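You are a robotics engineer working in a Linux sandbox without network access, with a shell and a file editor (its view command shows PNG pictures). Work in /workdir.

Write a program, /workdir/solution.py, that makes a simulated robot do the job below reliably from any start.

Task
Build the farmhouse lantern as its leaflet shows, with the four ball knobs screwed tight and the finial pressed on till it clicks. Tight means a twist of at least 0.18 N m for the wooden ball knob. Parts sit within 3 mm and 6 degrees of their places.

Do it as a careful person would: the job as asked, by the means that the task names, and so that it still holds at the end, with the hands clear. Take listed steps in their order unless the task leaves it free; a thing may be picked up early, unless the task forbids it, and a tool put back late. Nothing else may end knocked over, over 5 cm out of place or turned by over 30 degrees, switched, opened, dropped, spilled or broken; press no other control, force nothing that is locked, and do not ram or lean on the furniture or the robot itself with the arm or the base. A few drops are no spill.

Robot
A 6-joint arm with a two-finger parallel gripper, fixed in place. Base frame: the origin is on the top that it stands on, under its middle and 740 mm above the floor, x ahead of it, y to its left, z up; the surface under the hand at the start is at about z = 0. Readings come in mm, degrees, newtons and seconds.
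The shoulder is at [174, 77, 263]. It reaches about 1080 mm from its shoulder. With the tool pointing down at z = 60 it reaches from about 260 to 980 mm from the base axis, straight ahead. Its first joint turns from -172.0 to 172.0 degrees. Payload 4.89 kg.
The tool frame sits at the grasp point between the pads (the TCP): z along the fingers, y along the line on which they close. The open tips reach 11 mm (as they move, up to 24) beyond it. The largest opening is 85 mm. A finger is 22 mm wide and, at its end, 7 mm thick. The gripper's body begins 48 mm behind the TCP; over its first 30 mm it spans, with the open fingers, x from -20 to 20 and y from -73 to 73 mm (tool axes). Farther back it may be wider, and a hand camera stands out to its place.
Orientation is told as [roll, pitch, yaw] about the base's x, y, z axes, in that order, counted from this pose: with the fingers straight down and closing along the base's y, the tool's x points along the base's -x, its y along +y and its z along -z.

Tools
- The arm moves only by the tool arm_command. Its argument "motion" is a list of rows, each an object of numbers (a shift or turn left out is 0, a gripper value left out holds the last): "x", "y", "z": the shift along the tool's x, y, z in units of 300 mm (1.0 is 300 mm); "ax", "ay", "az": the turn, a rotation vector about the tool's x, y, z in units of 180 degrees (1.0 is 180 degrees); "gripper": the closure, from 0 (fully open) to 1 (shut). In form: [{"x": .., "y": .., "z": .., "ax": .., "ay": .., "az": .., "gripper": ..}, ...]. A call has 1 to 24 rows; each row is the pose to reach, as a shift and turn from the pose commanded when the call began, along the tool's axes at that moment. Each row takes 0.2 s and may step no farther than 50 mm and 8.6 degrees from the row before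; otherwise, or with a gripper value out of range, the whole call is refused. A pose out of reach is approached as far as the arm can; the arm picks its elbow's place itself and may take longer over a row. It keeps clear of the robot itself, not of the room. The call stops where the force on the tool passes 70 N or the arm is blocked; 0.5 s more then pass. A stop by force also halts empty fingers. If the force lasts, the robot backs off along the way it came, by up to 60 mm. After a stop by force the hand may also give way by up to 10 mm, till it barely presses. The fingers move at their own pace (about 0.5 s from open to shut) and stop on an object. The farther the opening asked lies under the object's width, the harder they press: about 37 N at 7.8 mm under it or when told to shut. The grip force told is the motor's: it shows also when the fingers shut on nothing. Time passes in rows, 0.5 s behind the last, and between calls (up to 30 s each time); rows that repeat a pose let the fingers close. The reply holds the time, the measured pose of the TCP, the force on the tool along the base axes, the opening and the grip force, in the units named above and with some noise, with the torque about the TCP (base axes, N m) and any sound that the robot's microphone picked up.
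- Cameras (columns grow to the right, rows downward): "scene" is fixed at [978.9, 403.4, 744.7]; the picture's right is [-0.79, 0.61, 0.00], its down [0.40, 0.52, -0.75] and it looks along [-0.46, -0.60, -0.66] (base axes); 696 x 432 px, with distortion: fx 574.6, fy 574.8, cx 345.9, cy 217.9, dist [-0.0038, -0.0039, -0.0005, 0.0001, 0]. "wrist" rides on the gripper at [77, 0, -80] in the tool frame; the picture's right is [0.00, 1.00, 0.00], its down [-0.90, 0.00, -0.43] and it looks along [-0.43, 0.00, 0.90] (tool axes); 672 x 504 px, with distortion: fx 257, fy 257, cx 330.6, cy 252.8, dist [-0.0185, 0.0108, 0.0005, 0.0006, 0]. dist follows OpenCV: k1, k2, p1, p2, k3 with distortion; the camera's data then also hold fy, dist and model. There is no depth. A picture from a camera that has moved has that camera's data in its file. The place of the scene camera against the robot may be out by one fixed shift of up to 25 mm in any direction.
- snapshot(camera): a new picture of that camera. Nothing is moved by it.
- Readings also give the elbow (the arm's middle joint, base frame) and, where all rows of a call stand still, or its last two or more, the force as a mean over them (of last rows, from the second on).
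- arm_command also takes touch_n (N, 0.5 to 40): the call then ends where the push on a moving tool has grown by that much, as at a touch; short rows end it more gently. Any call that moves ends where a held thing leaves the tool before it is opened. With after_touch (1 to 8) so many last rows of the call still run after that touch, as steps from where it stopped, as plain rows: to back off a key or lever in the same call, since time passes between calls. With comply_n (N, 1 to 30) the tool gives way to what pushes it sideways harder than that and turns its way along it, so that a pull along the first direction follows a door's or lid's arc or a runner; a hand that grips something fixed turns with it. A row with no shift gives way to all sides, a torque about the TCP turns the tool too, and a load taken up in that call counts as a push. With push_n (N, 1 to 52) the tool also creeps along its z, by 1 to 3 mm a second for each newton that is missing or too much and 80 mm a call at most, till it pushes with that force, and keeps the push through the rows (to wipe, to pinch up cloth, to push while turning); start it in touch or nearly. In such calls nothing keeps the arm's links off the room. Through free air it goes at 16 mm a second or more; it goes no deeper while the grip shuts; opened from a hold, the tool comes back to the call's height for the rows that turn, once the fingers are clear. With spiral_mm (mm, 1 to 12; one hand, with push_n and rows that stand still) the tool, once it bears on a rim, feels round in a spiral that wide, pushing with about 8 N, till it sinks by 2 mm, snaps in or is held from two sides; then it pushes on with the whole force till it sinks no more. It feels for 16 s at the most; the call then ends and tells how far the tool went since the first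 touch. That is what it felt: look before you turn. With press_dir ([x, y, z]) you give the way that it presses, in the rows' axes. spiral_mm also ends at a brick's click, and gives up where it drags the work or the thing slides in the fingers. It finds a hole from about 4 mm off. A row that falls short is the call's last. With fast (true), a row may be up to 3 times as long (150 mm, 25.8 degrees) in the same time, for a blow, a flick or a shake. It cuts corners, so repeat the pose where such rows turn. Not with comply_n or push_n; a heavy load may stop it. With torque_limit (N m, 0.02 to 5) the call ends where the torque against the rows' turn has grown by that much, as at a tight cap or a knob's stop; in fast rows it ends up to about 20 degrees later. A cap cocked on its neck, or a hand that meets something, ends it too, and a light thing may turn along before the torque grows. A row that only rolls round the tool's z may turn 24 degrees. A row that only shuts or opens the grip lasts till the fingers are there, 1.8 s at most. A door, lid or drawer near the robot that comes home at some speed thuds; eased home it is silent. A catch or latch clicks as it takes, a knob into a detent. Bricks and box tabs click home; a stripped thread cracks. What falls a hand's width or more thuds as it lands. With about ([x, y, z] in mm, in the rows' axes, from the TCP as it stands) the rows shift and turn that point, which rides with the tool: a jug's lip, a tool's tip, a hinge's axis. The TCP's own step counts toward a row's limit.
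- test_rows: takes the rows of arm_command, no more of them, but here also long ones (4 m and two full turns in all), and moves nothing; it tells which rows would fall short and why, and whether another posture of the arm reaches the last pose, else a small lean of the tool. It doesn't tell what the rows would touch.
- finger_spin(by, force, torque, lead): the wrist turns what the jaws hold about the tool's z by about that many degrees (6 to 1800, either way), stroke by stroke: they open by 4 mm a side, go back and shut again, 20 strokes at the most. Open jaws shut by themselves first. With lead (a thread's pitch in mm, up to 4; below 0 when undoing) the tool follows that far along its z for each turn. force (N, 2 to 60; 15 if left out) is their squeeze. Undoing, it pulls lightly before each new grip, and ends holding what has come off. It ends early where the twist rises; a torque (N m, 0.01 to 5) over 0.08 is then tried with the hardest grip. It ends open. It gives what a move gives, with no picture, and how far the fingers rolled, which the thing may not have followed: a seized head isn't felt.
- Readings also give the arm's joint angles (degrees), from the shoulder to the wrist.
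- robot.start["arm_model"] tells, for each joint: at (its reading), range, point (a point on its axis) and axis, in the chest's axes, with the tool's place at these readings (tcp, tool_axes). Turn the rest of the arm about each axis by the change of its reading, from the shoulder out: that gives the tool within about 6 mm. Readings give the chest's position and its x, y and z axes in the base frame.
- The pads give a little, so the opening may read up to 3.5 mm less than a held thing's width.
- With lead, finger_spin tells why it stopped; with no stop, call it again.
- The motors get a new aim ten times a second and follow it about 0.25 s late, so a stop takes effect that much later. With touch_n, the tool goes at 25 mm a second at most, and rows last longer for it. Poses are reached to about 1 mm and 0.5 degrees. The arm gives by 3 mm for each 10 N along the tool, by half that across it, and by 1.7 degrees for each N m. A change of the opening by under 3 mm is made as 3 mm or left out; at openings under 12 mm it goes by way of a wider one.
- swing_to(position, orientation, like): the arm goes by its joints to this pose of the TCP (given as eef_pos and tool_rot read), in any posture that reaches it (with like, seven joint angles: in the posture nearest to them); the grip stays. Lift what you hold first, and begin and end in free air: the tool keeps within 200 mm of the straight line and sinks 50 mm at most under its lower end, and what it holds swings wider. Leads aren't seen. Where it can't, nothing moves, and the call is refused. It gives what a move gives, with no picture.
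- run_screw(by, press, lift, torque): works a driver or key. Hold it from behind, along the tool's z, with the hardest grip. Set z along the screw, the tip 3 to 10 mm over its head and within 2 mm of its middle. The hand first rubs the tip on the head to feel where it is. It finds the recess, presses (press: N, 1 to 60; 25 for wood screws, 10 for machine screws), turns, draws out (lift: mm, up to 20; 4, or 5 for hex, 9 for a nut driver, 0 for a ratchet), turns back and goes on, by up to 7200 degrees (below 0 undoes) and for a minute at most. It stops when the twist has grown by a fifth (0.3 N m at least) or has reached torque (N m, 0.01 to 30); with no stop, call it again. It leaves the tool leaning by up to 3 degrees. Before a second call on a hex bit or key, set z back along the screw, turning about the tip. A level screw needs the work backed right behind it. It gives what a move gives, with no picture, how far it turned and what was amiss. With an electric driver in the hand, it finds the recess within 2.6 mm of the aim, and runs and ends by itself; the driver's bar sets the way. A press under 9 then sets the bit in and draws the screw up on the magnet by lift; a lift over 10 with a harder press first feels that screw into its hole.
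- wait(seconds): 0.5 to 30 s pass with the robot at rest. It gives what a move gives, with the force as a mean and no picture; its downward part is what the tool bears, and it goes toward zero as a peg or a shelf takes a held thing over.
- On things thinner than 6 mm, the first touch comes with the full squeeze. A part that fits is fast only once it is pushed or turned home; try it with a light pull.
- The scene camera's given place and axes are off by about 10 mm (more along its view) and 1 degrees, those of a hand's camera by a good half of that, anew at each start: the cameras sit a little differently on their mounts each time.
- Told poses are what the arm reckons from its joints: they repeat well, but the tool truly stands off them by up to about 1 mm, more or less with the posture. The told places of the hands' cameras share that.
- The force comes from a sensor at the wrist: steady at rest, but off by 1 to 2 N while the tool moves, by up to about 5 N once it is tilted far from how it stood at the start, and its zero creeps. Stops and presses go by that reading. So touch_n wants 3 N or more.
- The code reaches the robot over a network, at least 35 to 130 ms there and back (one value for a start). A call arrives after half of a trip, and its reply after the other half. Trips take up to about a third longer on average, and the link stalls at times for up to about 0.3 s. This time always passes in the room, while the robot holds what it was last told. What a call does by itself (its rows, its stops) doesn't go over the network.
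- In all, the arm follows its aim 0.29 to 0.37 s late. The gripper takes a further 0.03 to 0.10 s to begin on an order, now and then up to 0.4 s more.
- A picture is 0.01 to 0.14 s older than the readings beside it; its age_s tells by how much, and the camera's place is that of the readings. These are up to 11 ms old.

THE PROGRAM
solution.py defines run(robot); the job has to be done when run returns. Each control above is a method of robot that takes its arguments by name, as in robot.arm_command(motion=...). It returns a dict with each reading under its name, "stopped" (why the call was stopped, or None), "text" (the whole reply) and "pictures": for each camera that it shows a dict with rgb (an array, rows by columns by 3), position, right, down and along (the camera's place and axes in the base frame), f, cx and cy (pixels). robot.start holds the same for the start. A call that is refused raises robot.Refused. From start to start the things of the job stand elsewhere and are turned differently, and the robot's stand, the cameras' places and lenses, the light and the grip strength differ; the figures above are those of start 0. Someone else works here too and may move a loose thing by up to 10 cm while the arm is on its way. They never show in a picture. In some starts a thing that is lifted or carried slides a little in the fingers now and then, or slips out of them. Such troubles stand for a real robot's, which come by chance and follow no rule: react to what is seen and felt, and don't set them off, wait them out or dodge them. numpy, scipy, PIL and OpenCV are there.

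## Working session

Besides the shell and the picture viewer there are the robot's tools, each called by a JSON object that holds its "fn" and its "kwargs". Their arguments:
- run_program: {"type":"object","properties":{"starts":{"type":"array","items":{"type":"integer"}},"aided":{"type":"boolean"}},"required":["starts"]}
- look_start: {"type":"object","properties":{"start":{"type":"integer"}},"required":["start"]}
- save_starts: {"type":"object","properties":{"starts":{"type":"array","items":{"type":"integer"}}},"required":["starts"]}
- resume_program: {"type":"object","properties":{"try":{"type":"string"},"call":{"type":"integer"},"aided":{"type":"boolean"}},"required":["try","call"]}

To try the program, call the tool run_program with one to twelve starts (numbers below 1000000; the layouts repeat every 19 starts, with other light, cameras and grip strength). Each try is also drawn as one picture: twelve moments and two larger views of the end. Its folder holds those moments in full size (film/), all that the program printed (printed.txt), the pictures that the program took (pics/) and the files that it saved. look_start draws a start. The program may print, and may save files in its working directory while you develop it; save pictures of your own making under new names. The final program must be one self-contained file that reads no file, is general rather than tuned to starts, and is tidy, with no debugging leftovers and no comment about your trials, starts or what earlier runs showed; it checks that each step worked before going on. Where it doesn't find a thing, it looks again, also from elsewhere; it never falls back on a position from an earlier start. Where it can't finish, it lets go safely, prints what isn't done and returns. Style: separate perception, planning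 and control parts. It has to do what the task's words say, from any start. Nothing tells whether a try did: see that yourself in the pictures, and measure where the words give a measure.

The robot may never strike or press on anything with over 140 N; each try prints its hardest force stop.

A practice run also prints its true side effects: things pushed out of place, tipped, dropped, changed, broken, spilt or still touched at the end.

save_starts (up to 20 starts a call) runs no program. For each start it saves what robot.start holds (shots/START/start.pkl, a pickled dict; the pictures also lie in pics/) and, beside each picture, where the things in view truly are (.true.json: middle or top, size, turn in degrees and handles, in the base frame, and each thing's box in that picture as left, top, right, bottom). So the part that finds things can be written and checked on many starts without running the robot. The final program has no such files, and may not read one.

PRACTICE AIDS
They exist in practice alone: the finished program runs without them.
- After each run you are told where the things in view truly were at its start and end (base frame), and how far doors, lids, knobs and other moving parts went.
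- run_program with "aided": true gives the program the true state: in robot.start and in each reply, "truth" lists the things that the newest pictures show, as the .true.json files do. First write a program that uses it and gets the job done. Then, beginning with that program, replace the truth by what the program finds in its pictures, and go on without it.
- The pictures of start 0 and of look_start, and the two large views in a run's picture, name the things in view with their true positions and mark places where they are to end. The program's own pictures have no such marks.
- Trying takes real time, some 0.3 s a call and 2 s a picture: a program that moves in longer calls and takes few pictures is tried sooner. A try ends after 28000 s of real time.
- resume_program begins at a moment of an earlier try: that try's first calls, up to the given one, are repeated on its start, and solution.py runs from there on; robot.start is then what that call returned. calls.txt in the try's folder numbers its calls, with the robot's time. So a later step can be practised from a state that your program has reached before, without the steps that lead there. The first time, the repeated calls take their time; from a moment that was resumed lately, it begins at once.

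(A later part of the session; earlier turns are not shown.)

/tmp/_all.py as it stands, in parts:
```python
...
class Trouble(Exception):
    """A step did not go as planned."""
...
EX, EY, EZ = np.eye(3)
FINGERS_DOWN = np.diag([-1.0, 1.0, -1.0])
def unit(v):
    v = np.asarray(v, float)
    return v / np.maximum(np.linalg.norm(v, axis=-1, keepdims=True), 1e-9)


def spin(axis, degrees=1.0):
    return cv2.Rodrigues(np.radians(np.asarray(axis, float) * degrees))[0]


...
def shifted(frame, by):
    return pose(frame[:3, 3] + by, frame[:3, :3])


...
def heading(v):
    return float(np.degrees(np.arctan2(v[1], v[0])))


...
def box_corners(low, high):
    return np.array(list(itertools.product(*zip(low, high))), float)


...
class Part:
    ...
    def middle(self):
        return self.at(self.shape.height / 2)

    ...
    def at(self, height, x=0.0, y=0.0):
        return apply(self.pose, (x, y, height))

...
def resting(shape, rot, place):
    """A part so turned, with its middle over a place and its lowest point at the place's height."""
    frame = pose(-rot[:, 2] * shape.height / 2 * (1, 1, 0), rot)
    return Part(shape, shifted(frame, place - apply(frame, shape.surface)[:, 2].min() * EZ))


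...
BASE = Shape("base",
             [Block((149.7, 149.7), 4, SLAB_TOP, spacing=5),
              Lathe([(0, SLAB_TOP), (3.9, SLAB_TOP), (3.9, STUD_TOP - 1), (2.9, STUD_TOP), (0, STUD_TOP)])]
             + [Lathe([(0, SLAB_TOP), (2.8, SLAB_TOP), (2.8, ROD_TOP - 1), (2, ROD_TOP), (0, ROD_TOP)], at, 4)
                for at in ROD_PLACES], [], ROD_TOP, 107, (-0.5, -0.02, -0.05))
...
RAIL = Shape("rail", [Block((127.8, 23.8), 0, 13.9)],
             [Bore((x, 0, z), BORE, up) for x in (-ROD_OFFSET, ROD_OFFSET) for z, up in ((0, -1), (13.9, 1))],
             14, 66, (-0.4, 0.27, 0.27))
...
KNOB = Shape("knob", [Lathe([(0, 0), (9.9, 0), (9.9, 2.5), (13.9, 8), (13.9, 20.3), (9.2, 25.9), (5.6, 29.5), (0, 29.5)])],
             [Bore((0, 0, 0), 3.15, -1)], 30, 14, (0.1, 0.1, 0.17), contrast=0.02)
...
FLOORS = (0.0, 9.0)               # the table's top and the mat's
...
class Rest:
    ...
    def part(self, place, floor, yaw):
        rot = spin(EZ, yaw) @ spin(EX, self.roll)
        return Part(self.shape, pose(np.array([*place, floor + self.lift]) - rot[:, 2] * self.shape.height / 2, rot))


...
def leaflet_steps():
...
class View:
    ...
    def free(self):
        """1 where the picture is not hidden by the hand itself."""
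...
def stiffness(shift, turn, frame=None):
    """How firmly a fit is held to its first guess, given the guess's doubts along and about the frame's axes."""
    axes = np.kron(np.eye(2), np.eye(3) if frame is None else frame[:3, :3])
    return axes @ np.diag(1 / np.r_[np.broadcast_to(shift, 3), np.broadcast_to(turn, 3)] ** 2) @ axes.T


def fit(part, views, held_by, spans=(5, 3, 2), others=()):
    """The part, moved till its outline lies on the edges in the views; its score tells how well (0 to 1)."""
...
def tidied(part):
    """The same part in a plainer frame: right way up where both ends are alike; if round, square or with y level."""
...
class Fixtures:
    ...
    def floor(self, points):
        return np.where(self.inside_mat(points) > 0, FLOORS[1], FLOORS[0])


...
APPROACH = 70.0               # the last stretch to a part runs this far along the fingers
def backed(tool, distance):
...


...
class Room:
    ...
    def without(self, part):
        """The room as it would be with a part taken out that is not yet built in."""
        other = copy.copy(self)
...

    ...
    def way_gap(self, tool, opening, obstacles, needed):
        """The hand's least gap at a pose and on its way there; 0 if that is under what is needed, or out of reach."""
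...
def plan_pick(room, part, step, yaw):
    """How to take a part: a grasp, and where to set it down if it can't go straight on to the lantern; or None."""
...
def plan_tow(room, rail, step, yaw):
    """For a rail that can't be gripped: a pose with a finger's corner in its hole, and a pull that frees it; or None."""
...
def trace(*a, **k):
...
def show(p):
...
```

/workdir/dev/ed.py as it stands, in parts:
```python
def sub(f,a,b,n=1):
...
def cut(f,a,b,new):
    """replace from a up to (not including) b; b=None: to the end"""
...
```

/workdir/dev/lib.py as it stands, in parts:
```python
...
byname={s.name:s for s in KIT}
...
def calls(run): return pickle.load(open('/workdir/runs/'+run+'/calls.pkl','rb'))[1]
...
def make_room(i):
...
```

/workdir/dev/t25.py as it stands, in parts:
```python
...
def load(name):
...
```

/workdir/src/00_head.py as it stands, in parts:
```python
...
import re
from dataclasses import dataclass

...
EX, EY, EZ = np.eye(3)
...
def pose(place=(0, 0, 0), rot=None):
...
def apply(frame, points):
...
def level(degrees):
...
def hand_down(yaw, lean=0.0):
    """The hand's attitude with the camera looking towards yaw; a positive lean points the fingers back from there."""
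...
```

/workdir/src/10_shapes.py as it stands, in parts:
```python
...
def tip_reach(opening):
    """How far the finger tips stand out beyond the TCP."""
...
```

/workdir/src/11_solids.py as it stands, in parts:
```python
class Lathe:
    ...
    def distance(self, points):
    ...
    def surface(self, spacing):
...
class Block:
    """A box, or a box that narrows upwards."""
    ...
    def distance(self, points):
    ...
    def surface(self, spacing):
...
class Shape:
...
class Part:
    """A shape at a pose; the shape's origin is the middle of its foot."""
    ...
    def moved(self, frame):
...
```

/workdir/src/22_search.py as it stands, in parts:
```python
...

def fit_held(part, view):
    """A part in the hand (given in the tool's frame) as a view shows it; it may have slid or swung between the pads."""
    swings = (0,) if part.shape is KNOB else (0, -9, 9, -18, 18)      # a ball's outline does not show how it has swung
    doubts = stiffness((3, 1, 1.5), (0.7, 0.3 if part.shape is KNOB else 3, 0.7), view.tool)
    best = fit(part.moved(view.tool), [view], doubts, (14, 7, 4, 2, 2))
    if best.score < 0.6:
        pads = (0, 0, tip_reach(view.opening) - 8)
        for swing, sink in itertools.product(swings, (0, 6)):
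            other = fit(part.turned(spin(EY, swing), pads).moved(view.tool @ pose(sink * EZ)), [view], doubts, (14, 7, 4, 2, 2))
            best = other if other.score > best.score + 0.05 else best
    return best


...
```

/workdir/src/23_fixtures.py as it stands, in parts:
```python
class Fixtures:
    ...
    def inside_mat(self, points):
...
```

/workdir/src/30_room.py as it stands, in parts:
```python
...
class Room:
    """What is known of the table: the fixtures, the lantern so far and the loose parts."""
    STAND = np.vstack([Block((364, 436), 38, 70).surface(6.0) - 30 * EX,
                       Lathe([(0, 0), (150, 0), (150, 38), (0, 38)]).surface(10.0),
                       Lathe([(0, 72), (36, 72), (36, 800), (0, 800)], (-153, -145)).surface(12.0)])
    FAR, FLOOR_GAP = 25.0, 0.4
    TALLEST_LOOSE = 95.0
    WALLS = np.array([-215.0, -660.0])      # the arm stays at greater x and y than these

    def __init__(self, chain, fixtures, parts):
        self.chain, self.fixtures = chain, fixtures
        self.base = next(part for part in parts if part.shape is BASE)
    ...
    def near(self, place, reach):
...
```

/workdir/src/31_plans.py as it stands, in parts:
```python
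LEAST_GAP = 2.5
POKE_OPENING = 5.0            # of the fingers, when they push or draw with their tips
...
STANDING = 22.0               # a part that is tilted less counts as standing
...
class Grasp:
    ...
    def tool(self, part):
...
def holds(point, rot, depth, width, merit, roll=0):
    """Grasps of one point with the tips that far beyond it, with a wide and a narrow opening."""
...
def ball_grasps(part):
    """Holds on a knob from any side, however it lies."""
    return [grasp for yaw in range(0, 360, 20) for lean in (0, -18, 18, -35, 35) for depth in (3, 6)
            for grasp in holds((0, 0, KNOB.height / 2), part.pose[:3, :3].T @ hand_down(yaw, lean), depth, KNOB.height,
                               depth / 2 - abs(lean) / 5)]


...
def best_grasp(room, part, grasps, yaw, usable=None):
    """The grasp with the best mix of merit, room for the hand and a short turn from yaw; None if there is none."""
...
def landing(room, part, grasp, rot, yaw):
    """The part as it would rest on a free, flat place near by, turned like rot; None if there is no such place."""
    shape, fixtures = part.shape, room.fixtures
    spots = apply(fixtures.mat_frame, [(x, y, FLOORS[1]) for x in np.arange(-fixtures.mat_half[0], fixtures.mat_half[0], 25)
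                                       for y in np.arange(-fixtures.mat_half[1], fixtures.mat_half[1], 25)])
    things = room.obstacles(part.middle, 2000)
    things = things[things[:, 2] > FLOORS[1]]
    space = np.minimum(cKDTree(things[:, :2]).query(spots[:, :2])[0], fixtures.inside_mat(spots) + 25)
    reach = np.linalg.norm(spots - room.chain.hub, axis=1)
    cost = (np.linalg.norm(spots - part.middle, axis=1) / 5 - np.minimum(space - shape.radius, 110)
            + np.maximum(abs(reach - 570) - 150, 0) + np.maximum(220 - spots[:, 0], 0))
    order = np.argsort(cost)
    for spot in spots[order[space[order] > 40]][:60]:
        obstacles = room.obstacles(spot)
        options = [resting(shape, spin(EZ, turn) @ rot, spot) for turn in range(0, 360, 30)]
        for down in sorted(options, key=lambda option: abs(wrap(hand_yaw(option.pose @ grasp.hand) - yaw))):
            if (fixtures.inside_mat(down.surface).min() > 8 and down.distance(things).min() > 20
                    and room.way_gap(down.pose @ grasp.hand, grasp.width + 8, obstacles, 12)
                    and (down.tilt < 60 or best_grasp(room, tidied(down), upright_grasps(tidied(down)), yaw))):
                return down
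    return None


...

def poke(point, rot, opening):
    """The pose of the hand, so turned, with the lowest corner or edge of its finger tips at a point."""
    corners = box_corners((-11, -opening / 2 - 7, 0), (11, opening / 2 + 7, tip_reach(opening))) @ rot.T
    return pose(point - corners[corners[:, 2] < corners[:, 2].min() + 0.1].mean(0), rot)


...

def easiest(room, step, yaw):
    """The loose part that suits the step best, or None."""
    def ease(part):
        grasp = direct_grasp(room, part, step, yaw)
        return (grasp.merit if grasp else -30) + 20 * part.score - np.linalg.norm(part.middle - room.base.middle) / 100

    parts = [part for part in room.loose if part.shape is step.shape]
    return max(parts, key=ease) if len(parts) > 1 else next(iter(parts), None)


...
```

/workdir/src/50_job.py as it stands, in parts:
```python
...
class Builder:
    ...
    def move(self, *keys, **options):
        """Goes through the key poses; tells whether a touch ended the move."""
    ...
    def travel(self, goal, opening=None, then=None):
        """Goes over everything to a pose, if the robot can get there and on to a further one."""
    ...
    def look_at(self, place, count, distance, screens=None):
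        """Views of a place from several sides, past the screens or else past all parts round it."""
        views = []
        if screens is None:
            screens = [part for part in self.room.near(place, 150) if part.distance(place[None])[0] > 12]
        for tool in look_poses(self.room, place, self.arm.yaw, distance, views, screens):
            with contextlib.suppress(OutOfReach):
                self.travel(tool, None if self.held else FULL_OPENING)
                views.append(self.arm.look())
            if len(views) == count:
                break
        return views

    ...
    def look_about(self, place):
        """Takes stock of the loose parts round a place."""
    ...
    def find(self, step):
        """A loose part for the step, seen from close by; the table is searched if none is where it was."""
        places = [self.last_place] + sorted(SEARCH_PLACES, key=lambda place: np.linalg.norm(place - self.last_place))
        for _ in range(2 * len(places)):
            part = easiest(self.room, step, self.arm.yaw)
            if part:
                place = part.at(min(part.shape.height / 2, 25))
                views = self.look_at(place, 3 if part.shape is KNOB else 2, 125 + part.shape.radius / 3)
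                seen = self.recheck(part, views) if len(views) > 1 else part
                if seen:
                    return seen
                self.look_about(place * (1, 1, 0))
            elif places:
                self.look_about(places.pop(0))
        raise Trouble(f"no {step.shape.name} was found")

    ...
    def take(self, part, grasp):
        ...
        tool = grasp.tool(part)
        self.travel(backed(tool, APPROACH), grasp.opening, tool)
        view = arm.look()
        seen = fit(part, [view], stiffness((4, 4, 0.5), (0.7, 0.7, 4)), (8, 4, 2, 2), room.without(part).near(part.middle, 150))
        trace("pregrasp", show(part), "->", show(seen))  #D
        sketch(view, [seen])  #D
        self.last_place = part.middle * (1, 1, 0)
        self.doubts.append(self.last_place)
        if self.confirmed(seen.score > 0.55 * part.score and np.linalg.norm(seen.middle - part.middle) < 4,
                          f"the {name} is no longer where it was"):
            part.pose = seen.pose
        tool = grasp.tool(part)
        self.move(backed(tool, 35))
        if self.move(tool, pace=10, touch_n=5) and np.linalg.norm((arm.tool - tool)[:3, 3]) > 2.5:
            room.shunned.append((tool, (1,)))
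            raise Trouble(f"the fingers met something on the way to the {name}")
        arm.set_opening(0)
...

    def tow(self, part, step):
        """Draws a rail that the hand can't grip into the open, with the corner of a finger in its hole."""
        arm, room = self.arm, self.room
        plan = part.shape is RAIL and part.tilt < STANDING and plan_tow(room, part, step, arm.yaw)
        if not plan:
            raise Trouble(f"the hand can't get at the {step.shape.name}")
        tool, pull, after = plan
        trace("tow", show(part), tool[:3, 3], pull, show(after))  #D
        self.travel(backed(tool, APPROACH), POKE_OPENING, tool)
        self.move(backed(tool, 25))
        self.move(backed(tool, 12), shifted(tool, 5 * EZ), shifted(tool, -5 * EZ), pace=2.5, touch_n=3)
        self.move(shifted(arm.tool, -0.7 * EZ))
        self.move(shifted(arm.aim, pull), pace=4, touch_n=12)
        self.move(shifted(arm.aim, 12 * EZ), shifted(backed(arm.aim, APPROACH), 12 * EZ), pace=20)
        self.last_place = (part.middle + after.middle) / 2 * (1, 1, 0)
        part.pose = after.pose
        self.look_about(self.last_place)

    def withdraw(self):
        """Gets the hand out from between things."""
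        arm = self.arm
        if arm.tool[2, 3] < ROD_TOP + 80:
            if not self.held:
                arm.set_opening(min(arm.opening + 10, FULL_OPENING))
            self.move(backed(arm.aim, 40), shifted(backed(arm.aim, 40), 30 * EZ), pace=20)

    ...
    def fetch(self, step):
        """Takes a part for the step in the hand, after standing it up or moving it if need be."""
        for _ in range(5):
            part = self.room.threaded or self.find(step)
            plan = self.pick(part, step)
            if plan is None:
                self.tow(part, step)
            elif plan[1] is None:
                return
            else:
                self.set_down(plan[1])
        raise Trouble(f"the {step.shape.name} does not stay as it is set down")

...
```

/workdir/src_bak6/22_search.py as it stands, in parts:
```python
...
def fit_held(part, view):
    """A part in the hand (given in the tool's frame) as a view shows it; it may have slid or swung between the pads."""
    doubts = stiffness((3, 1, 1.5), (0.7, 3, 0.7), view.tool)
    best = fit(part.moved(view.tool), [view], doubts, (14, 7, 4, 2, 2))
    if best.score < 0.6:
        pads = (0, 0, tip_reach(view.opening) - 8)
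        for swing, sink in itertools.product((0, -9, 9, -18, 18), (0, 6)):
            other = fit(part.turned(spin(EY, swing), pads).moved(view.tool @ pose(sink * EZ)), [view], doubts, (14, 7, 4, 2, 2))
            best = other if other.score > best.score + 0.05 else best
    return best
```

```bash
cd /workdir; cat dev/ed.py; sed -n 1,30p src/00_head.py; cat > /tmp/e.py <<'E'
exec(open('/workdir/dev/ed.py').read())
sub('22_search.py','''def fit_held(part, view):
    """A part in the hand (given in the tool's frame) as a view shows it; it may have slid or swung between the pads."""
    swings = (0,) if part.shape is KNOB else (0, -9, 9, -18, 18)      # a ball's outline does not show how it has swung
    doubts = stiffness((3, 1, 1.5), (0.7, 0.3 if part.shape is KNOB else 3, 0.7), view.tool)
''','''def fit_held_knob(knob, view):
    """A knob's outline does not show how it has swung in the hand, and its grain must not pass for that outline."""
    bold = Part(replace(KNOB, contrast=0.05), view.tool @ knob.pose)
    doubts = stiffness((3, 1, 1.5), (0.7, 0.3, 0.7), view.tool)
    fits = (fit(bold.moved(pose(view.tool[:3, :3] @ (x, 0, z))), [view], doubts) for x in (0, -3, 3) for z in (0, 4, 8))
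    best = max(fits, key=lambda option: option.score - 0.01 * np.linalg.norm(option.middle - bold.middle))
    return Part(KNOB, best.pose, best.score)


def fit_held(part, view):
    """A part in the hand (given in the tool's frame) as a view shows it; it may have slid or swung between the pads."""
    if part.shape is KNOB:
        return fit_held_knob(part, view)
    doubts = stiffness((3, 1, 1.5), (0.7, 3, 0.7), view.tool)
''')
sub('22_search.py','itertools.product(swings, (0, 6))','itertools.product((0, -9, 9, -18, 18), (0, 6))')
sub('00_head.py','from dataclasses import dataclass','from dataclasses import dataclass, replace')
sub('31_plans.py','''    return [grasp for yaw in range(0, 360, 20) for lean in (0, -18, 18, -35, 35) for depth in (3, 6)
            for grasp in holds((0, 0, KNOB.height / 2), part.pose[:3, :3].T @ hand_down(yaw, lean), depth, KNOB.height,
                               depth / 2 - abs(lean) / 5)]
''','''    back = part.pose[:3, :3].T
    return [grasp for yaw in range(0, 360, 10) for lean in (0, -18, 18, -35, 35, -50, 50) for depth in (3, 6)
            for shift in (0, -4, 4)
            for grasp in holds(KNOB.height / 2 * EZ + back @ level(yaw) * shift, back @ hand_down(yaw, lean), depth,
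                               KNOB.height, depth / 2 - abs(lean) / 5 - abs(shift))]
''')
sub('30_room.py','''    STAND = np.vstack([Block((364, 436), 38, 70).surface(6.0) - 30 * EX,
''','''    PLATE = Part(Shape("the stand's plate", [Block((364, 436), 38, 70)], [], 70, 285, BASE.tone), pose(-30 * EX))
    STAND = np.vstack([apply(PLATE.pose, PLATE.shape.solids[0].surface(6.0)),
''')
sub('50_job.py','''for part in self.room.near(place, 150) if part.distance(place[None])[0] > 12]''','''for part in [Room.PLATE, *self.room.near(place, 150)] if part.distance(place[None])[0] > 12]''')
sub('50_job.py','''        for _ in range(2 * len(places)):''','''        for misses in range(2 * len(places)):''')
sub('50_job.py','''self.look_at(place, 3 if part.shape is KNOB else 2, 125''','''self.look_at(place, 2 + (part.shape is KNOB) + min(misses, 2), 125''')
sub('50_job.py','seen.score > 0.55 * part.score','seen.score > 0.45 * part.score')
E
python /tmp/e.py; grep -n "class Block" -A22 src/11_solids.py; grep -n "def hand_down" -A6 src/*.py
```

```text
def sub(f,a,b,n=1):
    f='/workdir/src/'+f if '/' not in f else f
    s=open(f).read(); assert a in s,(f,a); open(f,'w').write(s.replace(a,b) if n==0 else s.replace(a,b,n))
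def cut(f,a,b,new):
    """replace from a up to (not including) b; b=None: to the end"""
    f='/workdir/src/'+f if '/' not in f else f
    s=open(f).read(); i=s.index(a); j=len(s) if b is None else s.index(b,i+1); open(f,'w').write(s[:i]+new+s[j:])
"""Builds the farmhouse lantern as its leaflet shows.

The file has five parts: geometry, the kit's shapes, perception, planning and control; the job itself comes last.
Lengths are in mm, angles in degrees, forces in newtons.
"""
import contextlib
import copy
import functools
import itertools
import re
from dataclasses import dataclass

import cv2
import numpy as np
from numpy.linalg import inv
from scipy import ndimage
from scipy.optimize import least_squares
from scipy.spatial import ConvexHull, cKDTree
from scipy.spatial.transform import Rotation


class Trouble(Exception):
    """A step did not go as planned."""


class Slipped(Trouble):
    """The held part has left the fingers."""


class Blocked(Trouble):
54:class Block:
55-    """A box, or a box that narrows upwards."""
56-
57-    def __init__(self, foot, low, high, top=None, spacing=4.0):
58-        signs = np.array([(1, 1), (-1, 1), (-1, -1), (1, -1)]) / 2
59-        self.corners = np.vstack([np.c_[signs * foot, [low] * 4], np.c_[signs * (top or foot), [high] * 4]])
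60-        faces = [(3, 2, 1, 0), (4, 5, 6, 7)] + [(k, (k + 1) % 4, 4 + (k + 1) % 4, 4 + k) for k in range(4)]
61-        self.faces = corners = self.corners[np.array(faces)]
62-        self.normals = unit(np.cross(corners[:, 1] - corners[:, 0], corners[:, 2] - corners[:, 1]))
63-        self.offsets = (self.normals * corners[:, 0]).sum(1)
64-        points, tangents, sides = [], [], []
65-        for (i, first), (j, second) in itertools.combinations(enumerate(faces), 2):
66-            shared = sorted(set(first) & set(second))
67-            if len(shared) == 2:
68-                a, b = self.corners[shared]
69-                count = max(int(np.linalg.norm(b - a) / spacing), 1)
70-                points += list(a + (b - a) * ((np.arange(count) + 0.5) / count)[:, None])
71-                tangents += [unit(b - a)] * count
72-                sides += [(i, j)] * count
73-        self.points, self.tangents, self.sides = np.array(points), np.array(tangents), np.array(sides)
74-
75-    def distance(self, points):
76-        beyond = points @ self.normals.T - self.offsets
src/00_head.py:108:def hand_down(yaw, lean=0.0):
src/00_head.py-109-    """The hand's attitude with the camera looking towards yaw; a positive lean points the fingers back from there."""
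src/00_head.py-110-    return spin(EZ, yaw) @ spin(EY, lean) @ FINGERS_DOWN
src/00_head.py-111-
src/00_head.py-112-
src/00_head.py-113-def hand_yaw(frame):
src/00_head.py-114-    return heading(frame[:3, 1]) - 90.0
```

```bash
cd /workdir; cat > dev/t42.py <<'E'
exec(open('/workdir/dev/lib.py').read())
rng=np.random.default_rng(int(sys.argv[2])); steps=leaflet_steps()
kind=sys.argv[1]; shape=byname[kind]; n={'knob':17,'finial':19,'spindle':8,'rail':11,'candle':1}[kind]
ok=0;N=int(sys.argv[3])
for t in range(N):
    i=rng.integers(19); room=make_room(i); room.built=steps[:n]
    keep=[]
    for s in steps[n+1:]:
        keep+=[p for p in room.loose if p.shape is s.shape and p not in keep][:1]
    room.loose=keep
    while True:
        side=rng.integers(4)*90; yaw=rng.uniform(0,360) if rng.random()<.5 or shape is KNOB else heading(room.base.pose[:,0])+side+90+rng.choice([0,180])
        rot=spin(EZ,yaw)@spin(EY,rng.choice([0,90,132,180]) if shape is KNOB else 0 if shape is RAIL else 90)
        if shape is RAIL: rot=spin(EZ,yaw)
        out=room.base.pose[:3,:3]@level(side); al=np.cross(EZ,out); u=rng.uniform(-70,70)
        c=room.base.at(0)+al*u+out*75; p=resting(shape,rot,np.r_[c[:2],0]); d=-((p.surface-c)@out).min()+rng.uniform(0,6)
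        c=c+out*d; c[2]=room.fixtures.floor(c); p=tidied(resting(shape,rot,c)); p.score=.7
        if all(o.distance(p.surface[::7]).min()>0 for o in room.loose) and p.distance(Room.STAND[::3]).min()>0: break
    room.loose.append(p); t0=time.time()
    plan=plan_pick(room,p,steps[n],0)
    if not plan and shape is RAIL: plan=plan_tow(room,p,steps[n],0)
    ok+=bool(plan)
    if not plan: print(i,show(p),'u %.0f'%u,'%.1fs'%(time.time()-t0))
print(kind,ok,'of',N)
E
export OMP_NUM_THREADS=1 OPENBLAS_NUM_THREADS=1; (timeout 500 python dev/t42.py knob 1 30; timeout 200 python dev/t42.py candle 1 10 | tail -1) > /tmp/a.txt 2>&1 & (timeout 200 python dev/t42.py finial 1 16 | tail -1;timeout 200 python dev/t42.py spindle 1 16 | tail -1; timeout 200 python dev/t42.py rail 1 10 | tail -1) > /tmp/b.txt 2>&1; wait; cat /tmp/a.txt /tmp/b.txt
```

```text
candle 3 of 10
finial 3 of 16
spindle 4 of 16
rail 8 of 10
```

```bash
cd /workdir; cat > dev/t43.py <<'E'
exec(open('/workdir/dev/lib.py').read())
import re
for d in sorted(glob.glob('/workdir/runs/0[12]*_*')):
    if not os.path.exists(d+'/log.txt'): continue
    L=open(d+'/log.txt').read().split('\n'); want=None; base=None
    for l in L:
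        m=re.search(r'TROUBLE the (\w+) (slipped|does not get)',l)
        if m: want=m[1]; first=True
        m=re.search(r'-> base \[([^\]]*)\] tilt \S+ hd (\S+)',l)
        if m: base=np.array(m[1].split(),float); hd=float(m[2])
        m=re.search(r'\] (?:plan|tow) (\w+) \[([^\]]*)\] tilt (\S+)',l)
        if want and m and base is not None:
            if m[1]==want:
                p=np.array(m[2].split(),float); loc=spin(EZ,-hd)@(p-base)
                print('%s:%s:%d'%(want,'%.0f'%float(m[3]),abs(loc[:2]).max()-75),end=' ')
            want=None
E
python dev/t43.py | tr ' ' '\n' | sort -t: -k1,1 -k3n | tr '\n' ' '
```

```text
candle:0:61 candle:90:87 finial:0:156 finial:0:278 knob:0:110 rail:1:57 rail:1:187 roof:0:96 roof:0:127 roof:0:279 roof:0:302 spindle:0:98 spindle:0:108 spindle:90:108 spindle:0:114 spindle:0:115 spindle:89:119 spindle:0:127 spindle:0:296 
```

```bash
cd /workdir; export OMP_NUM_THREADS=1 OPENBLAS_NUM_THREADS=1; sed -i 's/    if not plan: print(i,show(p)/    if not plan or len(sys.argv)>4: print(bool(plan),i,show(p)/' dev/t42.py; timeout 250 python -u dev/t42.py knob 1 12 v > /tmp/a.txt 2>&1 & timeout 250 python -u -m cProfile -s cumtime dev/t42.py knob 2 3 v 2>&1 | head -30 | cut -c1-150; wait; cat /tmp/a.txt
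```

```text
False 15 knob [ 337.  -106.6   13.9] tilt 90.0 hd -66.9 sc 0.70 u 14 36.3s
True 1 knob [ 451.8 -346.8   24. ] tilt 0.0 hd 0.0 sc 0.70 u 22 5.9s
False 4 knob [ 531.4 -227.1   23.5] tilt 180.0 hd -119.1 sc 0.70 u 19 29.4s
knob 1 of 3
         6566606 function calls (6548902 primitive calls) in 72.091 seconds

   Ordered by: cumulative time

   ncalls  tottime  percall  cumtime  percall filename:lineno(function)
    535/1    0.007    0.000   72.096   72.096 {built-in method builtins.exec}
        1    0.003    0.003   72.096   72.096 t42.py:1(<module>)
        3    0.003    0.001   71.612   23.871 _all.py:1428(plan_pick)
     8972   22.791    0.003   63.661    0.007 _all.py:1193(hand_gap)
      393    0.153    0.000   56.740    0.144 _all.py:1328(best_grasp)
   364313   38.284    0.000   38.284    0.000 {method 'reduce' of 'numpy.ufunc' objects}
   122222    0.066    0.000   32.231    0.000 {method 'max' of 'numpy.ndarray' objects}
   122306    0.033    0.000   32.165    0.000 _methods.py:41(_amax)
        2    0.041    0.021   15.438    7.719 _all.py:1401(landing)
      873    0.018    0.000   13.857    0.016 _all.py:1213(way_gap)
    25270    0.010    0.000    4.771    0.000 _methods.py:66(_all)
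     8972    0.011    0.000    4.757    0.001 {method 'all' of 'numpy.ndarray' objects}
      666    0.002    0.000    4.132    0.006 {built-in method builtins.all}
     2026    0.003    0.000    4.131    0.002 _all.py:1222(<genexpr>)
     1401    0.015    0.000    4.127    0.003 _all.py:1205(reachable)
   104068    3.584    0.000    3.610    0.000 _all.py:71(apply)
     1401    0.059    0.000    2.785    0.002 _all.py:1120(links)
     1401    0.163    0.000    2.343    0.002 _all.py:1105(angles)
     1302    0.924    0.001    1.323    0.001 _all.py:1137(grazes)
        3    0.000    0.000    1.199    0.400 _all.py:1372(direct_grasp)
      456    0.441    0.001    1.199    0.003 _all.py:1189(obstacles)
False 8 knob [ 338.8 -122.6   14.5] tilt 180.0 hd 51.9 sc 0.70 u -26 34.7s
False 18 knob [ 494.9 -161.1   23.5] tilt 180.0 hd -162.1 sc 0.70 u -66 23.1s
True 15 knob [ 421.5 -185.5   24. ] tilt 0.0 hd 0.0 sc 0.70 u -7 16.0s
True 5 knob [ 393.9 -162.7   22.9] tilt 90.0 hd 94.4 sc 0.70 u 35 0.7s
True 9 knob [ 424.9 -164.5   24. ] tilt 0.0 hd -0.0 sc 0.70 u 6 6.6s
False 13 knob [ 342.1 -151.4   24. ] tilt 0.0 hd 0.0 sc 0.70 u -54 54.3s
True 8 knob [ 463.2 -213.9   22.9] tilt 90.0 hd -29.8 sc 0.70 u 4 14.7s
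False 0 knob [394.4 -44.6  15. ] tilt 0.0 hd 0.0 sc 0.70 u 13 54.6s
False 6 knob [ 579.3 -194.3   23.5] tilt 180.0 hd -176.1 sc 0.70 u -49 29.5s
True 14 knob [ 354.7 -148.2   23.1] tilt 132.0 hd 69.0 sc 0.70 u 42 1.6s
```

```bash
cd /workdir; cat > /tmp/e.py <<'E'
exec(open('/workdir/dev/ed.py').read())
sub('31_plans.py','''and (down.tilt < 60 or best_grasp(''','''and (abs(down.tilt - 90) > 30 or best_grasp(''')
sub('31_plans.py','''for lean in (0, -18, 18, -35, 35, -50, 50) for depth in (3, 6)
            for shift in (0, -4, 4)
            for grasp in holds(KNOB.height / 2 * EZ + back @ level(yaw) * shift, back @ hand_down(yaw, lean), depth,
                               KNOB.height, depth / 2 - abs(lean) / 5 - abs(shift))]''','''for lean in range(-48, 49, 12) for shift in (0, -4, 4)
            for grasp in holds(KNOB.height / 2 * EZ + back @ level(yaw) * shift, back @ hand_down(yaw, lean), 4,
                               KNOB.height, -abs(lean) / 5 - abs(shift))]''')
E
python /tmp/e.py; export OMP_NUM_THREADS=1 OPENBLAS_NUM_THREADS=1; timeout 280 python -u dev/t42.py knob 1 14 v > /tmp/a.txt 2>&1 & timeout 280 python -u dev/t42.py knob 2 14 v 2>&1 | cut -c1-150; wait; cat /tmp/a.txt; cat dev/build.py
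```

```text
False 15 knob [ 337.  -106.6   13.9] tilt 90.0 hd -66.9 sc 0.70 u 14 25.6s
True 1 knob [ 451.8 -346.8   24. ] tilt 0.0 hd 0.0 sc 0.70 u 22 6.2s
True 4 knob [ 531.4 -227.1   23.5] tilt 180.0 hd -119.1 sc 0.70 u 19 13.7s
True 8 knob [ 437.7 -217.7   23.1] tilt 132.0 hd 67.4 sc 0.70 u -22 14.3s
True 13 knob [ 456.4 -279.1   23.5] tilt 180.0 hd 114.5 sc 0.70 u -4 13.2s
True 17 knob [ 418.3 -230.7   24. ] tilt 0.0 hd -0.0 sc 0.70 u 54 13.8s
True 9 knob [ 444.  -350.    23.1] tilt 132.0 hd 146.4 sc 0.70 u 13 11.7s
True 9 knob [ 523.3 -208.8   22.9] tilt 90.0 hd -139.1 sc 0.70 u 46 17.7s
False 1 knob [ 340.5 -198.9   24. ] tilt 0.0 hd 0.0 sc 0.70 u -56 39.2s
True 4 knob [ 345.3 -293.2   23.1] tilt 132.0 hd -36.8 sc 0.70 u 47 11.2s
True 13 knob [ 418.1 -283.2   23.5] tilt 180.0 hd -84.3 sc 0.70 u -43 0.8s
True 7 knob [478.6 -65.9  15. ] tilt 0.0 hd -0.0 sc 0.70 u -67 11.3s
True 7 knob [ 514.1 -156.9   23.1] tilt 132.0 hd 175.9 sc 0.70 u 1 14.4s
True 11 knob [ 382.9 -346.1   23.5] tilt 180.0 hd -137.8 sc 0.70 u 1 8.9s
knob 12 of 14
False 8 knob [ 338.8 -122.6   14.5] tilt 180.0 hd 51.9 sc 0.70 u -26 23.2s
True 18 knob [ 494.9 -161.1   23.5] tilt 180.0 hd -162.1 sc 0.70 u -66 9.0s
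True 15 knob [ 421.5 -185.5   24. ] tilt 0.0 hd 0.0 sc 0.70 u -7 16.8s
True 5 knob [ 393.9 -162.7   22.9] tilt 90.0 hd 94.4 sc 0.70 u 35 0.7s
True 9 knob [ 424.9 -164.5   24. ] tilt 0.0 hd -0.0 sc 0.70 u 6 7.0s
False 13 knob [ 342.1 -151.4   24. ] tilt 0.0 hd 0.0 sc 0.70 u -54 38.4s
True 8 knob [ 463.2 -213.9   22.9] tilt 90.0 hd -29.8 sc 0.70 u 4 10.0s
False 0 knob [394.4 -44.6  15. ] tilt 0.0 hd 0.0 sc 0.70 u 13 40.0s
True 6 knob [ 579.3 -194.3   23.5] tilt 180.0 hd -176.1 sc 0.70 u -49 12.1s
True 14 knob [ 354.7 -148.2   23.1] tilt 132.0 hd 69.0 sc 0.70 u 42 1.7s
True 9 knob [ 521.3 -258.8   23.5] tilt 180.0 hd -49.9 sc 0.70 u -4 18.9s
True 16 knob [ 476.3 -345.5   24. ] tilt 0.0 hd -0.0 sc 0.70 u 47 13.0s
True 8 knob [ 535.7 -146.1   23.5] tilt 180.0 hd -70.2 sc 0.70 u -49 14.1s
True 18 knob [ 495.3 -161.6   23.5] tilt 180.0 hd -147.8 sc 0.70 u -67 9.5s
knob 11 of 14
import glob,sys,re
src=''.join(open(f).read() for f in sorted(glob.glob('/workdir/src/*.py')))
if 'final' in sys.argv: src=''.join(l for l in src.splitlines(True) if not l.rstrip().endswith('#D'))
else: src+=open('/workdir/dev/debug.py').read()+''.join(open(f).read() if f.endswith('.py') else 'RESUME = (%r, %d)\n'%('/workdir/runs/'+f.split(':')[0],int(f.split(':')[1])) for f in sys.argv[1:])
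compile(src,'solution.py','exec'); open('/workdir/solution.py','w').write(src); print(len(src.splitlines()),'lines')
```

```bash
cd /workdir; cp -r src src_bak8; cat > /tmp/e.py <<'E'
exec(open('/workdir/dev/ed.py').read())
sub('31_plans.py','''def easiest(room, step, yaw):''','''def free_shifts(room, part):
    """Level shifts along which a part can slide into the open, best first."""
    things, options = room.obstacles(part.middle), []
    things, outline = cKDTree(things[things[:, 2] > FLOORS[1]]), part.surface[::3]
    for way, far in itertools.product(range(0, 360, 10), (40, 80, 120, 170)):
        gaps = [things.query(outline + gone * level(way))[0].min() for gone in range(0, far + 1, 10)]
        end = part.middle + far * level(way)
        if (min(gaps) > min(gaps[0], 6) - 1.5 and gaps[-1] > 25 and room.fixtures.floor(end) <= room.fixtures.floor(part.middle)
                and room.fixtures.inside_mat(end) > -120):
            options.append((far / 4 - min(gaps[-1], 70), far * level(way)))
    return [shift for _, shift in sorted(options, key=lambda option: option[0])]


def plan_shove(room, part, step, yaw):
    """For any part that can't be gripped: a pose with the finger tips behind it, and a push that frees it; or None."""
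    others = room.without(part)
    obstacles, floor = others.obstacles(part.middle), room.fixtures.floor(part.middle)
    for shift in free_shifts(others, part):
        ahead, after = unit(shift), part.moved(pose(shift))
        rear = np.r_[part.middle[:2], floor + 4] + (((part.surface - part.middle) @ ahead).min() - 5) * ahead
        for lean, side, turn in itertools.product((20, 35, 50), (0, -40, 40, -75, 75), range(0, 360, 90)):
            tool = poke(rear, spin(level(heading(ahead) + side - 90), lean) @ hand_down(heading(ahead) + turn), POKE_OPENING)
            tool = shifted(tool, -((apply(tool, finger_tips(POKE_OPENING)) - rear) @ ahead).max() * ahead)
            if all(others.way_gap(shifted(tool, share * shift), POKE_OPENING, obstacles, LEAST_GAP) for share in (0, 0.5, 1)):
                return tool, shift + 5 * ahead, after
    return None


def easiest(room, step, yaw):''')
sub('31_plans.py','''def poke(point, rot, opening):
    """The pose of the hand, so turned, with the lowest corner or edge of its finger tips at a point."""
    corners = box_corners((-11, -opening / 2 - 7, 0), (11, opening / 2 + 7, tip_reach(opening))) @ rot.T
''','''def finger_tips(opening):
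    return box_corners((-11, -opening / 2 - 7, 0), (11, opening / 2 + 7, tip_reach(opening)))


def poke(point, rot, opening):
    """The pose of the hand, so turned, with the lowest corner or edge of its finger tips at a point."""
    corners = finger_tips(opening) @ rot.T
''')
E
python /tmp/e.py; cat src/23_fixtures.py; sed -n 1,38p src/10_shapes.py
```

```text
class Fixtures:
    """What stands on the table besides the kit: the mat, the leaflet and any other clutter."""
    CLUTTER_HEIGHT, LEAFLET_HEIGHT = 45.0, 310.0

    def __init__(self, chart, specks, large_parts):
        self.chart = chart
        tones = chart.tones(10.0)
        seen = np.isfinite(tones[..., 0])
        tones = np.nan_to_num(tones)
        floor = np.dstack([chart.grid, np.full(seen.shape, FLOORS[1])])
        for part in large_parts:
            seen &= part.distance(floor) > 15
        self.mat_frame, self.mat_half = self.find_mat(seen & (abs(tones + (0.3, 0, 0)) < (0.45, 0.05, 0.08)).all(2))
        odd = seen & (abs(tones[..., 1:] - TABLE_TONE[1:]) > 0.075).any(2) & (self.inside_mat(floor) < -4)
        odd = cv2.morphologyEx(odd.astype(np.uint8), cv2.MORPH_CLOSE, np.ones((7, 7)))
        self.clutter = cv2.morphologyEx(odd, cv2.MORPH_OPEN, np.ones((31, 31))) > 0
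        leaflet = self.find_leaflet(specks)
        tops = floor[::4, ::4][self.clutter[::4, ::4]]
        if len(leaflet):
            tops = tops[np.linalg.norm(tops[:, None, :2] - leaflet[::7, :2], axis=2).min(1) > 25]
        mat = Block(2 * self.mat_half, 0, FLOORS[1]).surface(4.0)
        self.points = np.vstack([leaflet, apply(self.mat_frame, mat[mat[:, 2] == FLOORS[1]])]
                                + [tops * (1, 1, 0) + z * EZ for z in (20, self.CLUTTER_HEIGHT)])

    def find_mat(self, grey):
        """The rectangle of the large grey patches: its frame and its half sides."""
        labels, _ = ndimage.label(cv2.morphologyEx(grey.astype(np.uint8), cv2.MORPH_OPEN, np.ones((11, 11))))
        cells = self.chart.grid[(labels > 0) & (np.bincount(labels.ravel())[labels] > 8000)]
        bins = np.arange(-1500, 1500, 0.5)

        def profiles(yaw):
            return [ndimage.gaussian_filter1d(np.histogram(along, bins)[0].astype(float), 4)
                    for along in (cells @ spin(EZ, yaw)[:2, :2]).T]

        yaw = max(np.arange(-45, 45, 0.5), key=lambda angle: sum((np.diff(p) ** 2).sum() for p in profiles(angle)))
        limits = np.array([bins[np.flatnonzero(p > 0.15 * p.max())[[0, -1]]] for p in profiles(yaw)])
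        return pose(rot=spin(EZ, yaw)) @ pose((*limits.mean(1), 0)), np.diff(limits)[:, 0] / 2

    def find_leaflet(self, specks):
        """Points on the leaning leaflet, from the plane of the specks on it and from its foot in the chart."""
        specks = specks[(specks[:, 2] > 25) & self.clutter[self.chart.cell(specks)]]
        if len(specks) < 20:
            return np.zeros((0, 3))
        triples = specks[np.random.default_rng(0).integers(len(specks), size=(400, 3))]
        normals = unit(np.cross(triples[:, 1] - triples[:, 0], triples[:, 2] - triples[:, 0]))
        agree = abs(specks @ normals.T - (normals * triples[:, 0]).sum(1)) < 3
        specks = specks[agree[:, np.argmax(agree.sum(0) * (abs(normals[:, 2]) < 0.7) * normals.any(1))]]
        middle = specks.mean(0)
        normal = np.linalg.svd(specks - middle, full_matrices=False)[2][2]
        along = unit(np.cross(EZ, normal))
        up = np.cross(normal, along) / np.cross(normal, along)[2]
        line = middle - up * middle[2] + np.arange(-350, 351, 5.0)[:, None] * along
        covered = self.clutter[self.chart.cell(line + 20 * unit(up * (1, 1, 0)))]
        covered[len(line) // 2] = True
        line = line[max(np.argmax(covered) - 1, 0):len(line) - np.argmax(covered[::-1]) + 1]
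        return (line[:, None] + np.arange(0, self.LEAFLET_HEIGHT, 5.0)[:, None] * up).reshape(-1, 3)

    def inside_mat(self, points):
        return (self.mat_half - abs(apply(inv(self.mat_frame), points)[..., :2])).min(-1)

    def floor(self, points):
        return np.where(self.inside_mat(points) > 0, FLOORS[1], FLOORS[0])


# ======================================================================================================================
# Shapes of the hand and of the kit
# ======================================================================================================================

CAMERA_PLACE = (77.0, 0.0, -80.0)
FULL_OPENING = 85.3


def tip_reach(opening):
    """How far the finger tips stand out beyond the TCP."""
    return np.sqrt(57.0 ** 2 - (opening / 2 - 4.5) ** 2) - 32.0


def finger_blocks(opening):
    """Corner points of convex blocks that hold the fingers and the palm, in the tool's frame."""
    inner, tip = opening / 2, tip_reach(opening)
    knuckle = np.interp(opening, [0, 25, 85], [-68, -72, -95])
    outlines = [(11.5, [(inner, tip), (inner + 8, tip), (inner + 12, tip - 8), (inner + 13, tip - 39), (inner, tip - 39)]),
                (15.0, [(inner, tip - 38), (inner + 14, tip - 37), (inner + 33, tip - 47), (inner + 30, tip - 58),
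                        (inner, tip - 58)]),
                (20.0, [(inner, tip - 55), (inner + 14, tip - 50), (20, -90), (5, -85)]),
                (15.0, [(inner + 16, tip - 50), (inner + 33, tip - 47), (71, knuckle), (50, knuckle)])]
    blocks = [np.array([(x, side * y, z) for y, z in outline for x in (-half, half)])
              for half, outline in outlines for side in (-1, 1)]
    blocks.append(np.vstack([box_corners((-16, -20, -48), (16, 20, -56)), box_corners((-21, -42, -75), (21, 42, -95))]))
    return blocks


@functools.lru_cache(maxsize=None)
def hand_hulls(opening):
    """The whole hand as convex hulls: their corners, and the planes of each."""
    body = [(39 * np.cos(angle), 39 * np.sin(angle), z) for angle in np.radians(range(0, 360, 30)) for z in (-95, -170)]
    blocks = finger_blocks(opening) + [np.array(body), box_corners((-57, -19, -131), (-30, 19, -82)),
                                       np.vstack([box_corners((63, -23, -121), (100, 23, -82)),
                                                  box_corners((30, -23, -135), (38, 23, -120))])]
    return np.vstack(blocks), [np.unique(ConvexHull(block).equations.round(4), axis=0) for block in blocks]
```

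```bash
cd /workdir; cat > /tmp/e.py <<'E'
exec(open('/workdir/dev/ed.py').read())
cut('31_plans.py','def free_shifts(','def easiest(','''def free_shifts(room, part):
    """Level shifts along which a part can slide into the open, best first."""
    things, options, floor = room.obstacles(part.middle, 250 + part.shape.radius), [], room.fixtures.floor
    things = things[(things[:, 2] > FLOORS[1]) & (things[:, 2] < part.surface[:, 2].max() + 60)]
    for ahead in map(level, range(0, 360, 10)):
        least = min(part.distance(things).min(initial=6), 6) - 1.5
        for far in range(10, 171, 10):
            after = part.moved(pose(far * ahead))
            gap = after.distance(things, 60).min(initial=60)
            if gap < least or floor(after.middle) > floor(part.middle) or room.fixtures.inside_mat(after.middle) < -120:
                break
            if gap > 25 and far % 40 == 0:
                options.append((far / 4 - min(gap, 60), far * ahead))
    return [shift for _, shift in sorted(options, key=lambda option: option[0])]


def plan_shove(room, part):
    """For any part that can't be gripped: a pose with the finger tips behind it, and a push that frees it; or None."""
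    room = room.without(part)
    obstacles, low = room.obstacles(part.middle), np.r_[part.middle[:2], room.fixtures.floor(part.middle) + 4]
    for shift in free_shifts(room, part):
        ahead = unit(shift)
        rear = low + (((part.surface - low) @ ahead).min() - 5) * ahead
        for lean, side, turn in itertools.product((20, 35, 50), (0, -40, 40, -75, 75), range(0, 360, 90)):
            tool = poke(rear, spin(level(heading(ahead) + side - 90), lean) @ hand_down(heading(ahead) + turn), POKE_OPENING)
            tool = shifted(tool, -((apply(tool, finger_tips(POKE_OPENING)) - rear) @ ahead).max() * ahead)
            if all(room.way_gap(shifted(tool, share * shift), POKE_OPENING, obstacles, LEAST_GAP) for share in (0, 0.5, 1)):
                return tool, shift, part.moved(pose(shift - 5 * ahead))
    return None


''')
cut('50_job.py','    def tow(self','    def withdraw(','''    def free(self, part, step):
        """Brings a part that the hand can't grip into the open: a rail is drawn by a hole, anything else is pushed."""
        arm, room = self.arm, self.room
        hooked = part.shape is RAIL and part.tilt < STANDING and plan_tow(room, part, step, arm.yaw)
        plan = hooked or (part in room.loose and plan_shove(room, part))
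        if not plan:
            raise Trouble(f"the hand can't get at the {step.shape.name}")
        tool, pull, after = plan
        trace("tow", bool(hooked), show(part), tool[:3, 3], tool[:3, 2], pull, show(after))  #D
        self.travel(backed(tool, APPROACH), POKE_OPENING, tool)
        self.move(backed(tool, 25))
        if hooked:
            self.move(backed(tool, 12), shifted(tool, 5 * EZ), shifted(tool, -5 * EZ), pace=2.5, touch_n=3)
            self.move(shifted(arm.tool, -0.7 * EZ))
        else:
            self.move(tool, pace=5, touch_n=4)
        self.move(shifted(arm.aim, pull), pace=4, touch_n=12 if hooked else 6)
        self.move(shifted(arm.aim, 12 * EZ), shifted(backed(arm.aim, APPROACH), 12 * EZ), pace=20)
        self.last_place = (part.middle + after.middle) / 2 * (1, 1, 0)
        part.pose = after.pose
        self.look_about(self.last_place)

''')
sub('50_job.py','self.tow(part, step)','self.free(part, step)')
sub('/workdir/dev/t42.py','''    ok+=bool(plan)''','''    if not plan:
        t1=time.time(); plan=plan_shove(room,p)
        if plan: print('shove',plan[1],'z',plan[0][:3,2],'%.0fs'%(time.time()-t1),bool(plan_pick(room.without(p),plan[2],steps[n],0)))
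    ok+=bool(plan)''')
E
python /tmp/e.py; export OMP_NUM_THREADS=1 OPENBLAS_NUM_THREADS=1; (timeout 330 python -u dev/t42.py knob 2 8; timeout 200 python -u dev/t42.py candle 1 8) > /tmp/a.txt 2>&1 & (timeout 200 python -u dev/t42.py finial 1 10;timeout 200 python -u dev/t42.py spindle 1 10; timeout 150 python -u dev/t42.py rail 1 10) > /tmp/b.txt 2>&1; wait; cat /tmp/a.txt /tmp/b.txt
```

```text
False 15 knob [ 337.  -106.6   13.9] tilt 90.0 hd -66.9 sc 0.70 u 14 47.4s
knob 7 of 8
False 8 candle [ 352.9 -211.1   33.9] tilt 90.0 hd -74.5 sc 0.70 u 63 2.1s
False 2 candle [ 441.4 -307.    33.9] tilt 90.0 hd 19.9 sc 0.70 u -13 12.5s
False 3 candle [430.2 -81.3  24.9] tilt 90.0 hd -3.3 sc 0.70 u 31 9.2s
shove [-157.57  -27.78    0.  ] z [-0.37 -0.44 -0.82] 4s True
False 8 candle [ 353.3 -206.5   33.9] tilt 90.0 hd -74.5 sc 0.70 u 58 2.3s
False 11 candle [ 427.9 -145.8   33.9] tilt 90.0 hd 0.9 sc 0.70 u -49 16.9s
shove [-77.13  91.93   0.  ] z [-0.75  0.13 -0.64] 4s True
candle 3 of 8
shove [-91.93  77.13   0.  ] z [-0.13  0.75 -0.64] 14s True
False 2 finial [ 436.6 -293.8   20. ] tilt 90.0 hd 19.9 sc 0.70 u -13 55.5s
False 1 finial [ 520.2 -278.4   20. ] tilt 90.0 hd -89.9 sc 0.70 u -24 59.4s
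shove [  20.84 -118.18    0.  ] z [-0.69 -0.32 -0.64] 21s True
shove [-102.85  122.57    0.  ] z [ 0.33  0.47 -0.82] 3s True
False 2 spindle [ 437.  -294.9   21. ] tilt 90.0 hd 19.9 sc 0.70 u -13 29.9s
False 1 spindle [ 521.3 -278.4   21. ] tilt 90.0 hd -89.9 sc 0.70 u -24 3.3s
False 2 spindle [ 453.8 -287.1   21. ] tilt 90.0 hd 19.9 sc 0.70 u 6 27.8s
False 13 spindle [ 357.4 -205.5   21. ] tilt 90.0 hd -79.3 sc 0.70 u 2 9.2s
shove [-102.85  122.57    0.  ] z [ 0.44  0.63 -0.64] 3s True
False 11 spindle [ 291.2 -300.5   21. ] tilt 90.0 hd 90.9 sc 0.70 u 48 6.4s
False 4 spindle [ 528.7 -288.9   21. ] tilt 90.0 hd -89.8 sc 0.70 u -43 6.3s
spindle 4 of 10
False 2 rail [ 453.8 -287.    16. ] tilt 0.0 hd 19.9 sc 0.70 u 6 38.2s
False 13 rail [ 357.5 -205.5   16. ] tilt 0.0 hd -79.3 sc 0.70 u 2 21.6s
rail 8 of 10
```

```bash
cd /workdir; cat > /tmp/e.py <<'E'
exec(open('/workdir/dev/ed.py').read())
cut('31_plans.py','def free_shifts(','def easiest(','''def free_shifts(room, part):
    """Level shifts along which a part can slide into the open, shortest first."""
    things, shifts, floor = room.obstacles(part.middle, 250 + part.shape.radius), [], room.fixtures.floor
    things = things[(things[:, 2] > FLOORS[1]) & (things[:, 2] < part.surface[:, 2].max() + 60)]
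    least = min(part.distance(things).min(initial=6), 6) - 1.5
    for ahead in map(level, range(0, 360, 10)):
        for far in range(10, 181, 10):
            after = part.moved(pose(far * ahead))
            gap = after.distance(things, 60).min(initial=60)
            if gap < least or floor(after.middle) > floor(part.middle) or room.fixtures.inside_mat(after.middle) < -120:
                break
            if gap > 28:
                shifts.append((far + 10) * ahead)
                break
    return sorted(shifts, key=np.linalg.norm)


def plan_shove(room, part):
    """For any part that can't be gripped: a pose with the finger tips behind it, and a push that frees it; or None."""
    room = room.without(part)
    obstacles, low = room.obstacles(part.middle, 320), np.r_[part.middle[:2], room.fixtures.floor(part.middle) + 4]
    for shift, aside in itertools.product(free_shifts(room, part), (0, -7, 7, -13, 13)):
        ahead, way = unit(shift), heading(shift)
        rear = low + (((part.surface - low) @ ahead).min() - 5) * ahead + aside * level(way + 90)
        for lean, side, turn in itertools.product((25, 45), (0, -40, 40, -75, 75), range(0, 360, 90)):
            tool = poke(rear, spin(level(way + side - 90), lean) @ hand_down(way + turn), POKE_OPENING)
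            tool = shifted(tool, -((apply(tool, finger_tips(POKE_OPENING)) - rear) @ ahead).max() * ahead)
            if all(room.way_gap(shifted(tool, share * shift), POKE_OPENING, obstacles, LEAST_GAP) for share in (0, 0.5, 1)):
                return tool, shift, part.moved(pose(shift - 5 * ahead))
    return None


''')
E
python /tmp/e.py; export OMP_NUM_THREADS=1 OPENBLAS_NUM_THREADS=1; (timeout 230 python -u dev/t42.py knob 2 2; timeout 300 python -u dev/t42.py candle 1 8) > /tmp/a.txt 2>&1 & (timeout 250 python -u dev/t42.py finial 1 10;timeout 300 python -u dev/t42.py spindle 1 10) > /tmp/b.txt 2>&1; wait; cat /tmp/a.txt /tmp/b.txt
```

```text
False 15 knob [ 337.  -106.6   13.9] tilt 90.0 hd -66.9 sc 0.70 u 14 58.0s
knob 1 of 2
False 8 candle [ 352.9 -211.1   33.9] tilt 90.0 hd -74.5 sc 0.70 u 63 2.1s
False 2 candle [ 441.4 -307.    33.9] tilt 90.0 hd 19.9 sc 0.70 u -13 16.6s
shove [-93.97  34.2    0.  ] z [-0.41 -0.58 -0.71] 14s True
shove [-90.   0.   0.] z [-0.18 -0.68 -0.71] 9s True
False 8 candle [ 353.3 -206.5   33.9] tilt 90.0 hd -74.5 sc 0.70 u 58 2.1s
shove [-38.3   32.14   0.  ] z [-0.58 -0.41 -0.71] 11s True
shove [-38.57  45.96   0.  ] z [-0.38 -0.18 -0.91] 6s True
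candle 5 of 8
shove [-45.96  38.57   0.  ] z [-0.54  0.45 -0.71] 29s False
shove [-86.6 -50.    0. ] z [-0.5   0.5  -0.71] 47s True
shove [  -0. -110.    0.] z [-0.68 -0.18 -0.71] 44s True
shove [ 27.36 -75.18   0.  ] z [-0.58 -0.41 -0.71] 38s True
shove [  0. 110.   0.] z [ 0.45  0.54 -0.71] 46s True
shove [-64.28  76.6    0.  ] z [ 0.24  0.35 -0.91] 7s True
False 2 spindle [ 437.  -294.9   21. ] tilt 90.0 hd 19.9 sc 0.70 u -13 26.4s
shove [ 26.05 147.72   0.  ] z [-0.35  0.61 -0.71] 2s True
False 2 spindle [ 453.8 -287.1   21. ] tilt 90.0 hd 19.9 sc 0.70 u 6 24.0s
False 13 spindle [ 357.4 -205.5   21. ] tilt 90.0 hd -79.3 sc 0.70 u 2 11.9s
shove [-57.85  68.94   0.  ] z [-0.45  0.54 -0.71] 4s True
shove [-29.52 167.42   0.  ] z [ 0.21  0.37 -0.91] 8s False
shove [  -0. -110.    0.] z [-0.41 -0.11 -0.91] 3s True
spindle 7 of 10
```

```bash
cd /workdir; cat > dev/mkck.py <<'E'
exec(open('/workdir/dev/lib.py').read())
d='/workdir/runs/024_start60'
n,base,loose,aim,last,mount,sh=pickle.load(open(d+'/ck507.pkl','rb'))
C=calls('024_start60'); r=C[552][2]; print(C[552][0],C[553][0])
aim=pose(r['eef_pos'],Rotation.from_euler('xyz',r['tool_rot'],degrees=True).as_matrix()@FINGERS_DOWN)
loose=[p if p[0]!='knob' else ('knob',pose((443,-93,0)),.5) for p in loose]
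pickle.dump((n,base,loose,aim,last,mount,sh),open(d+'/ck554.pkl','wb'))
E
python dev/mkck.py; cat > dev/p_shove.py <<'E'
_pp=plan_pick; _n=[0]
def plan_pick(*a):
    _n[0]+=1
    return None if _n[0]==1 else _pp(*a)
E
python dev/build.py 024_start60:554
```

```text
arm_command snapshot
2198 lines
```

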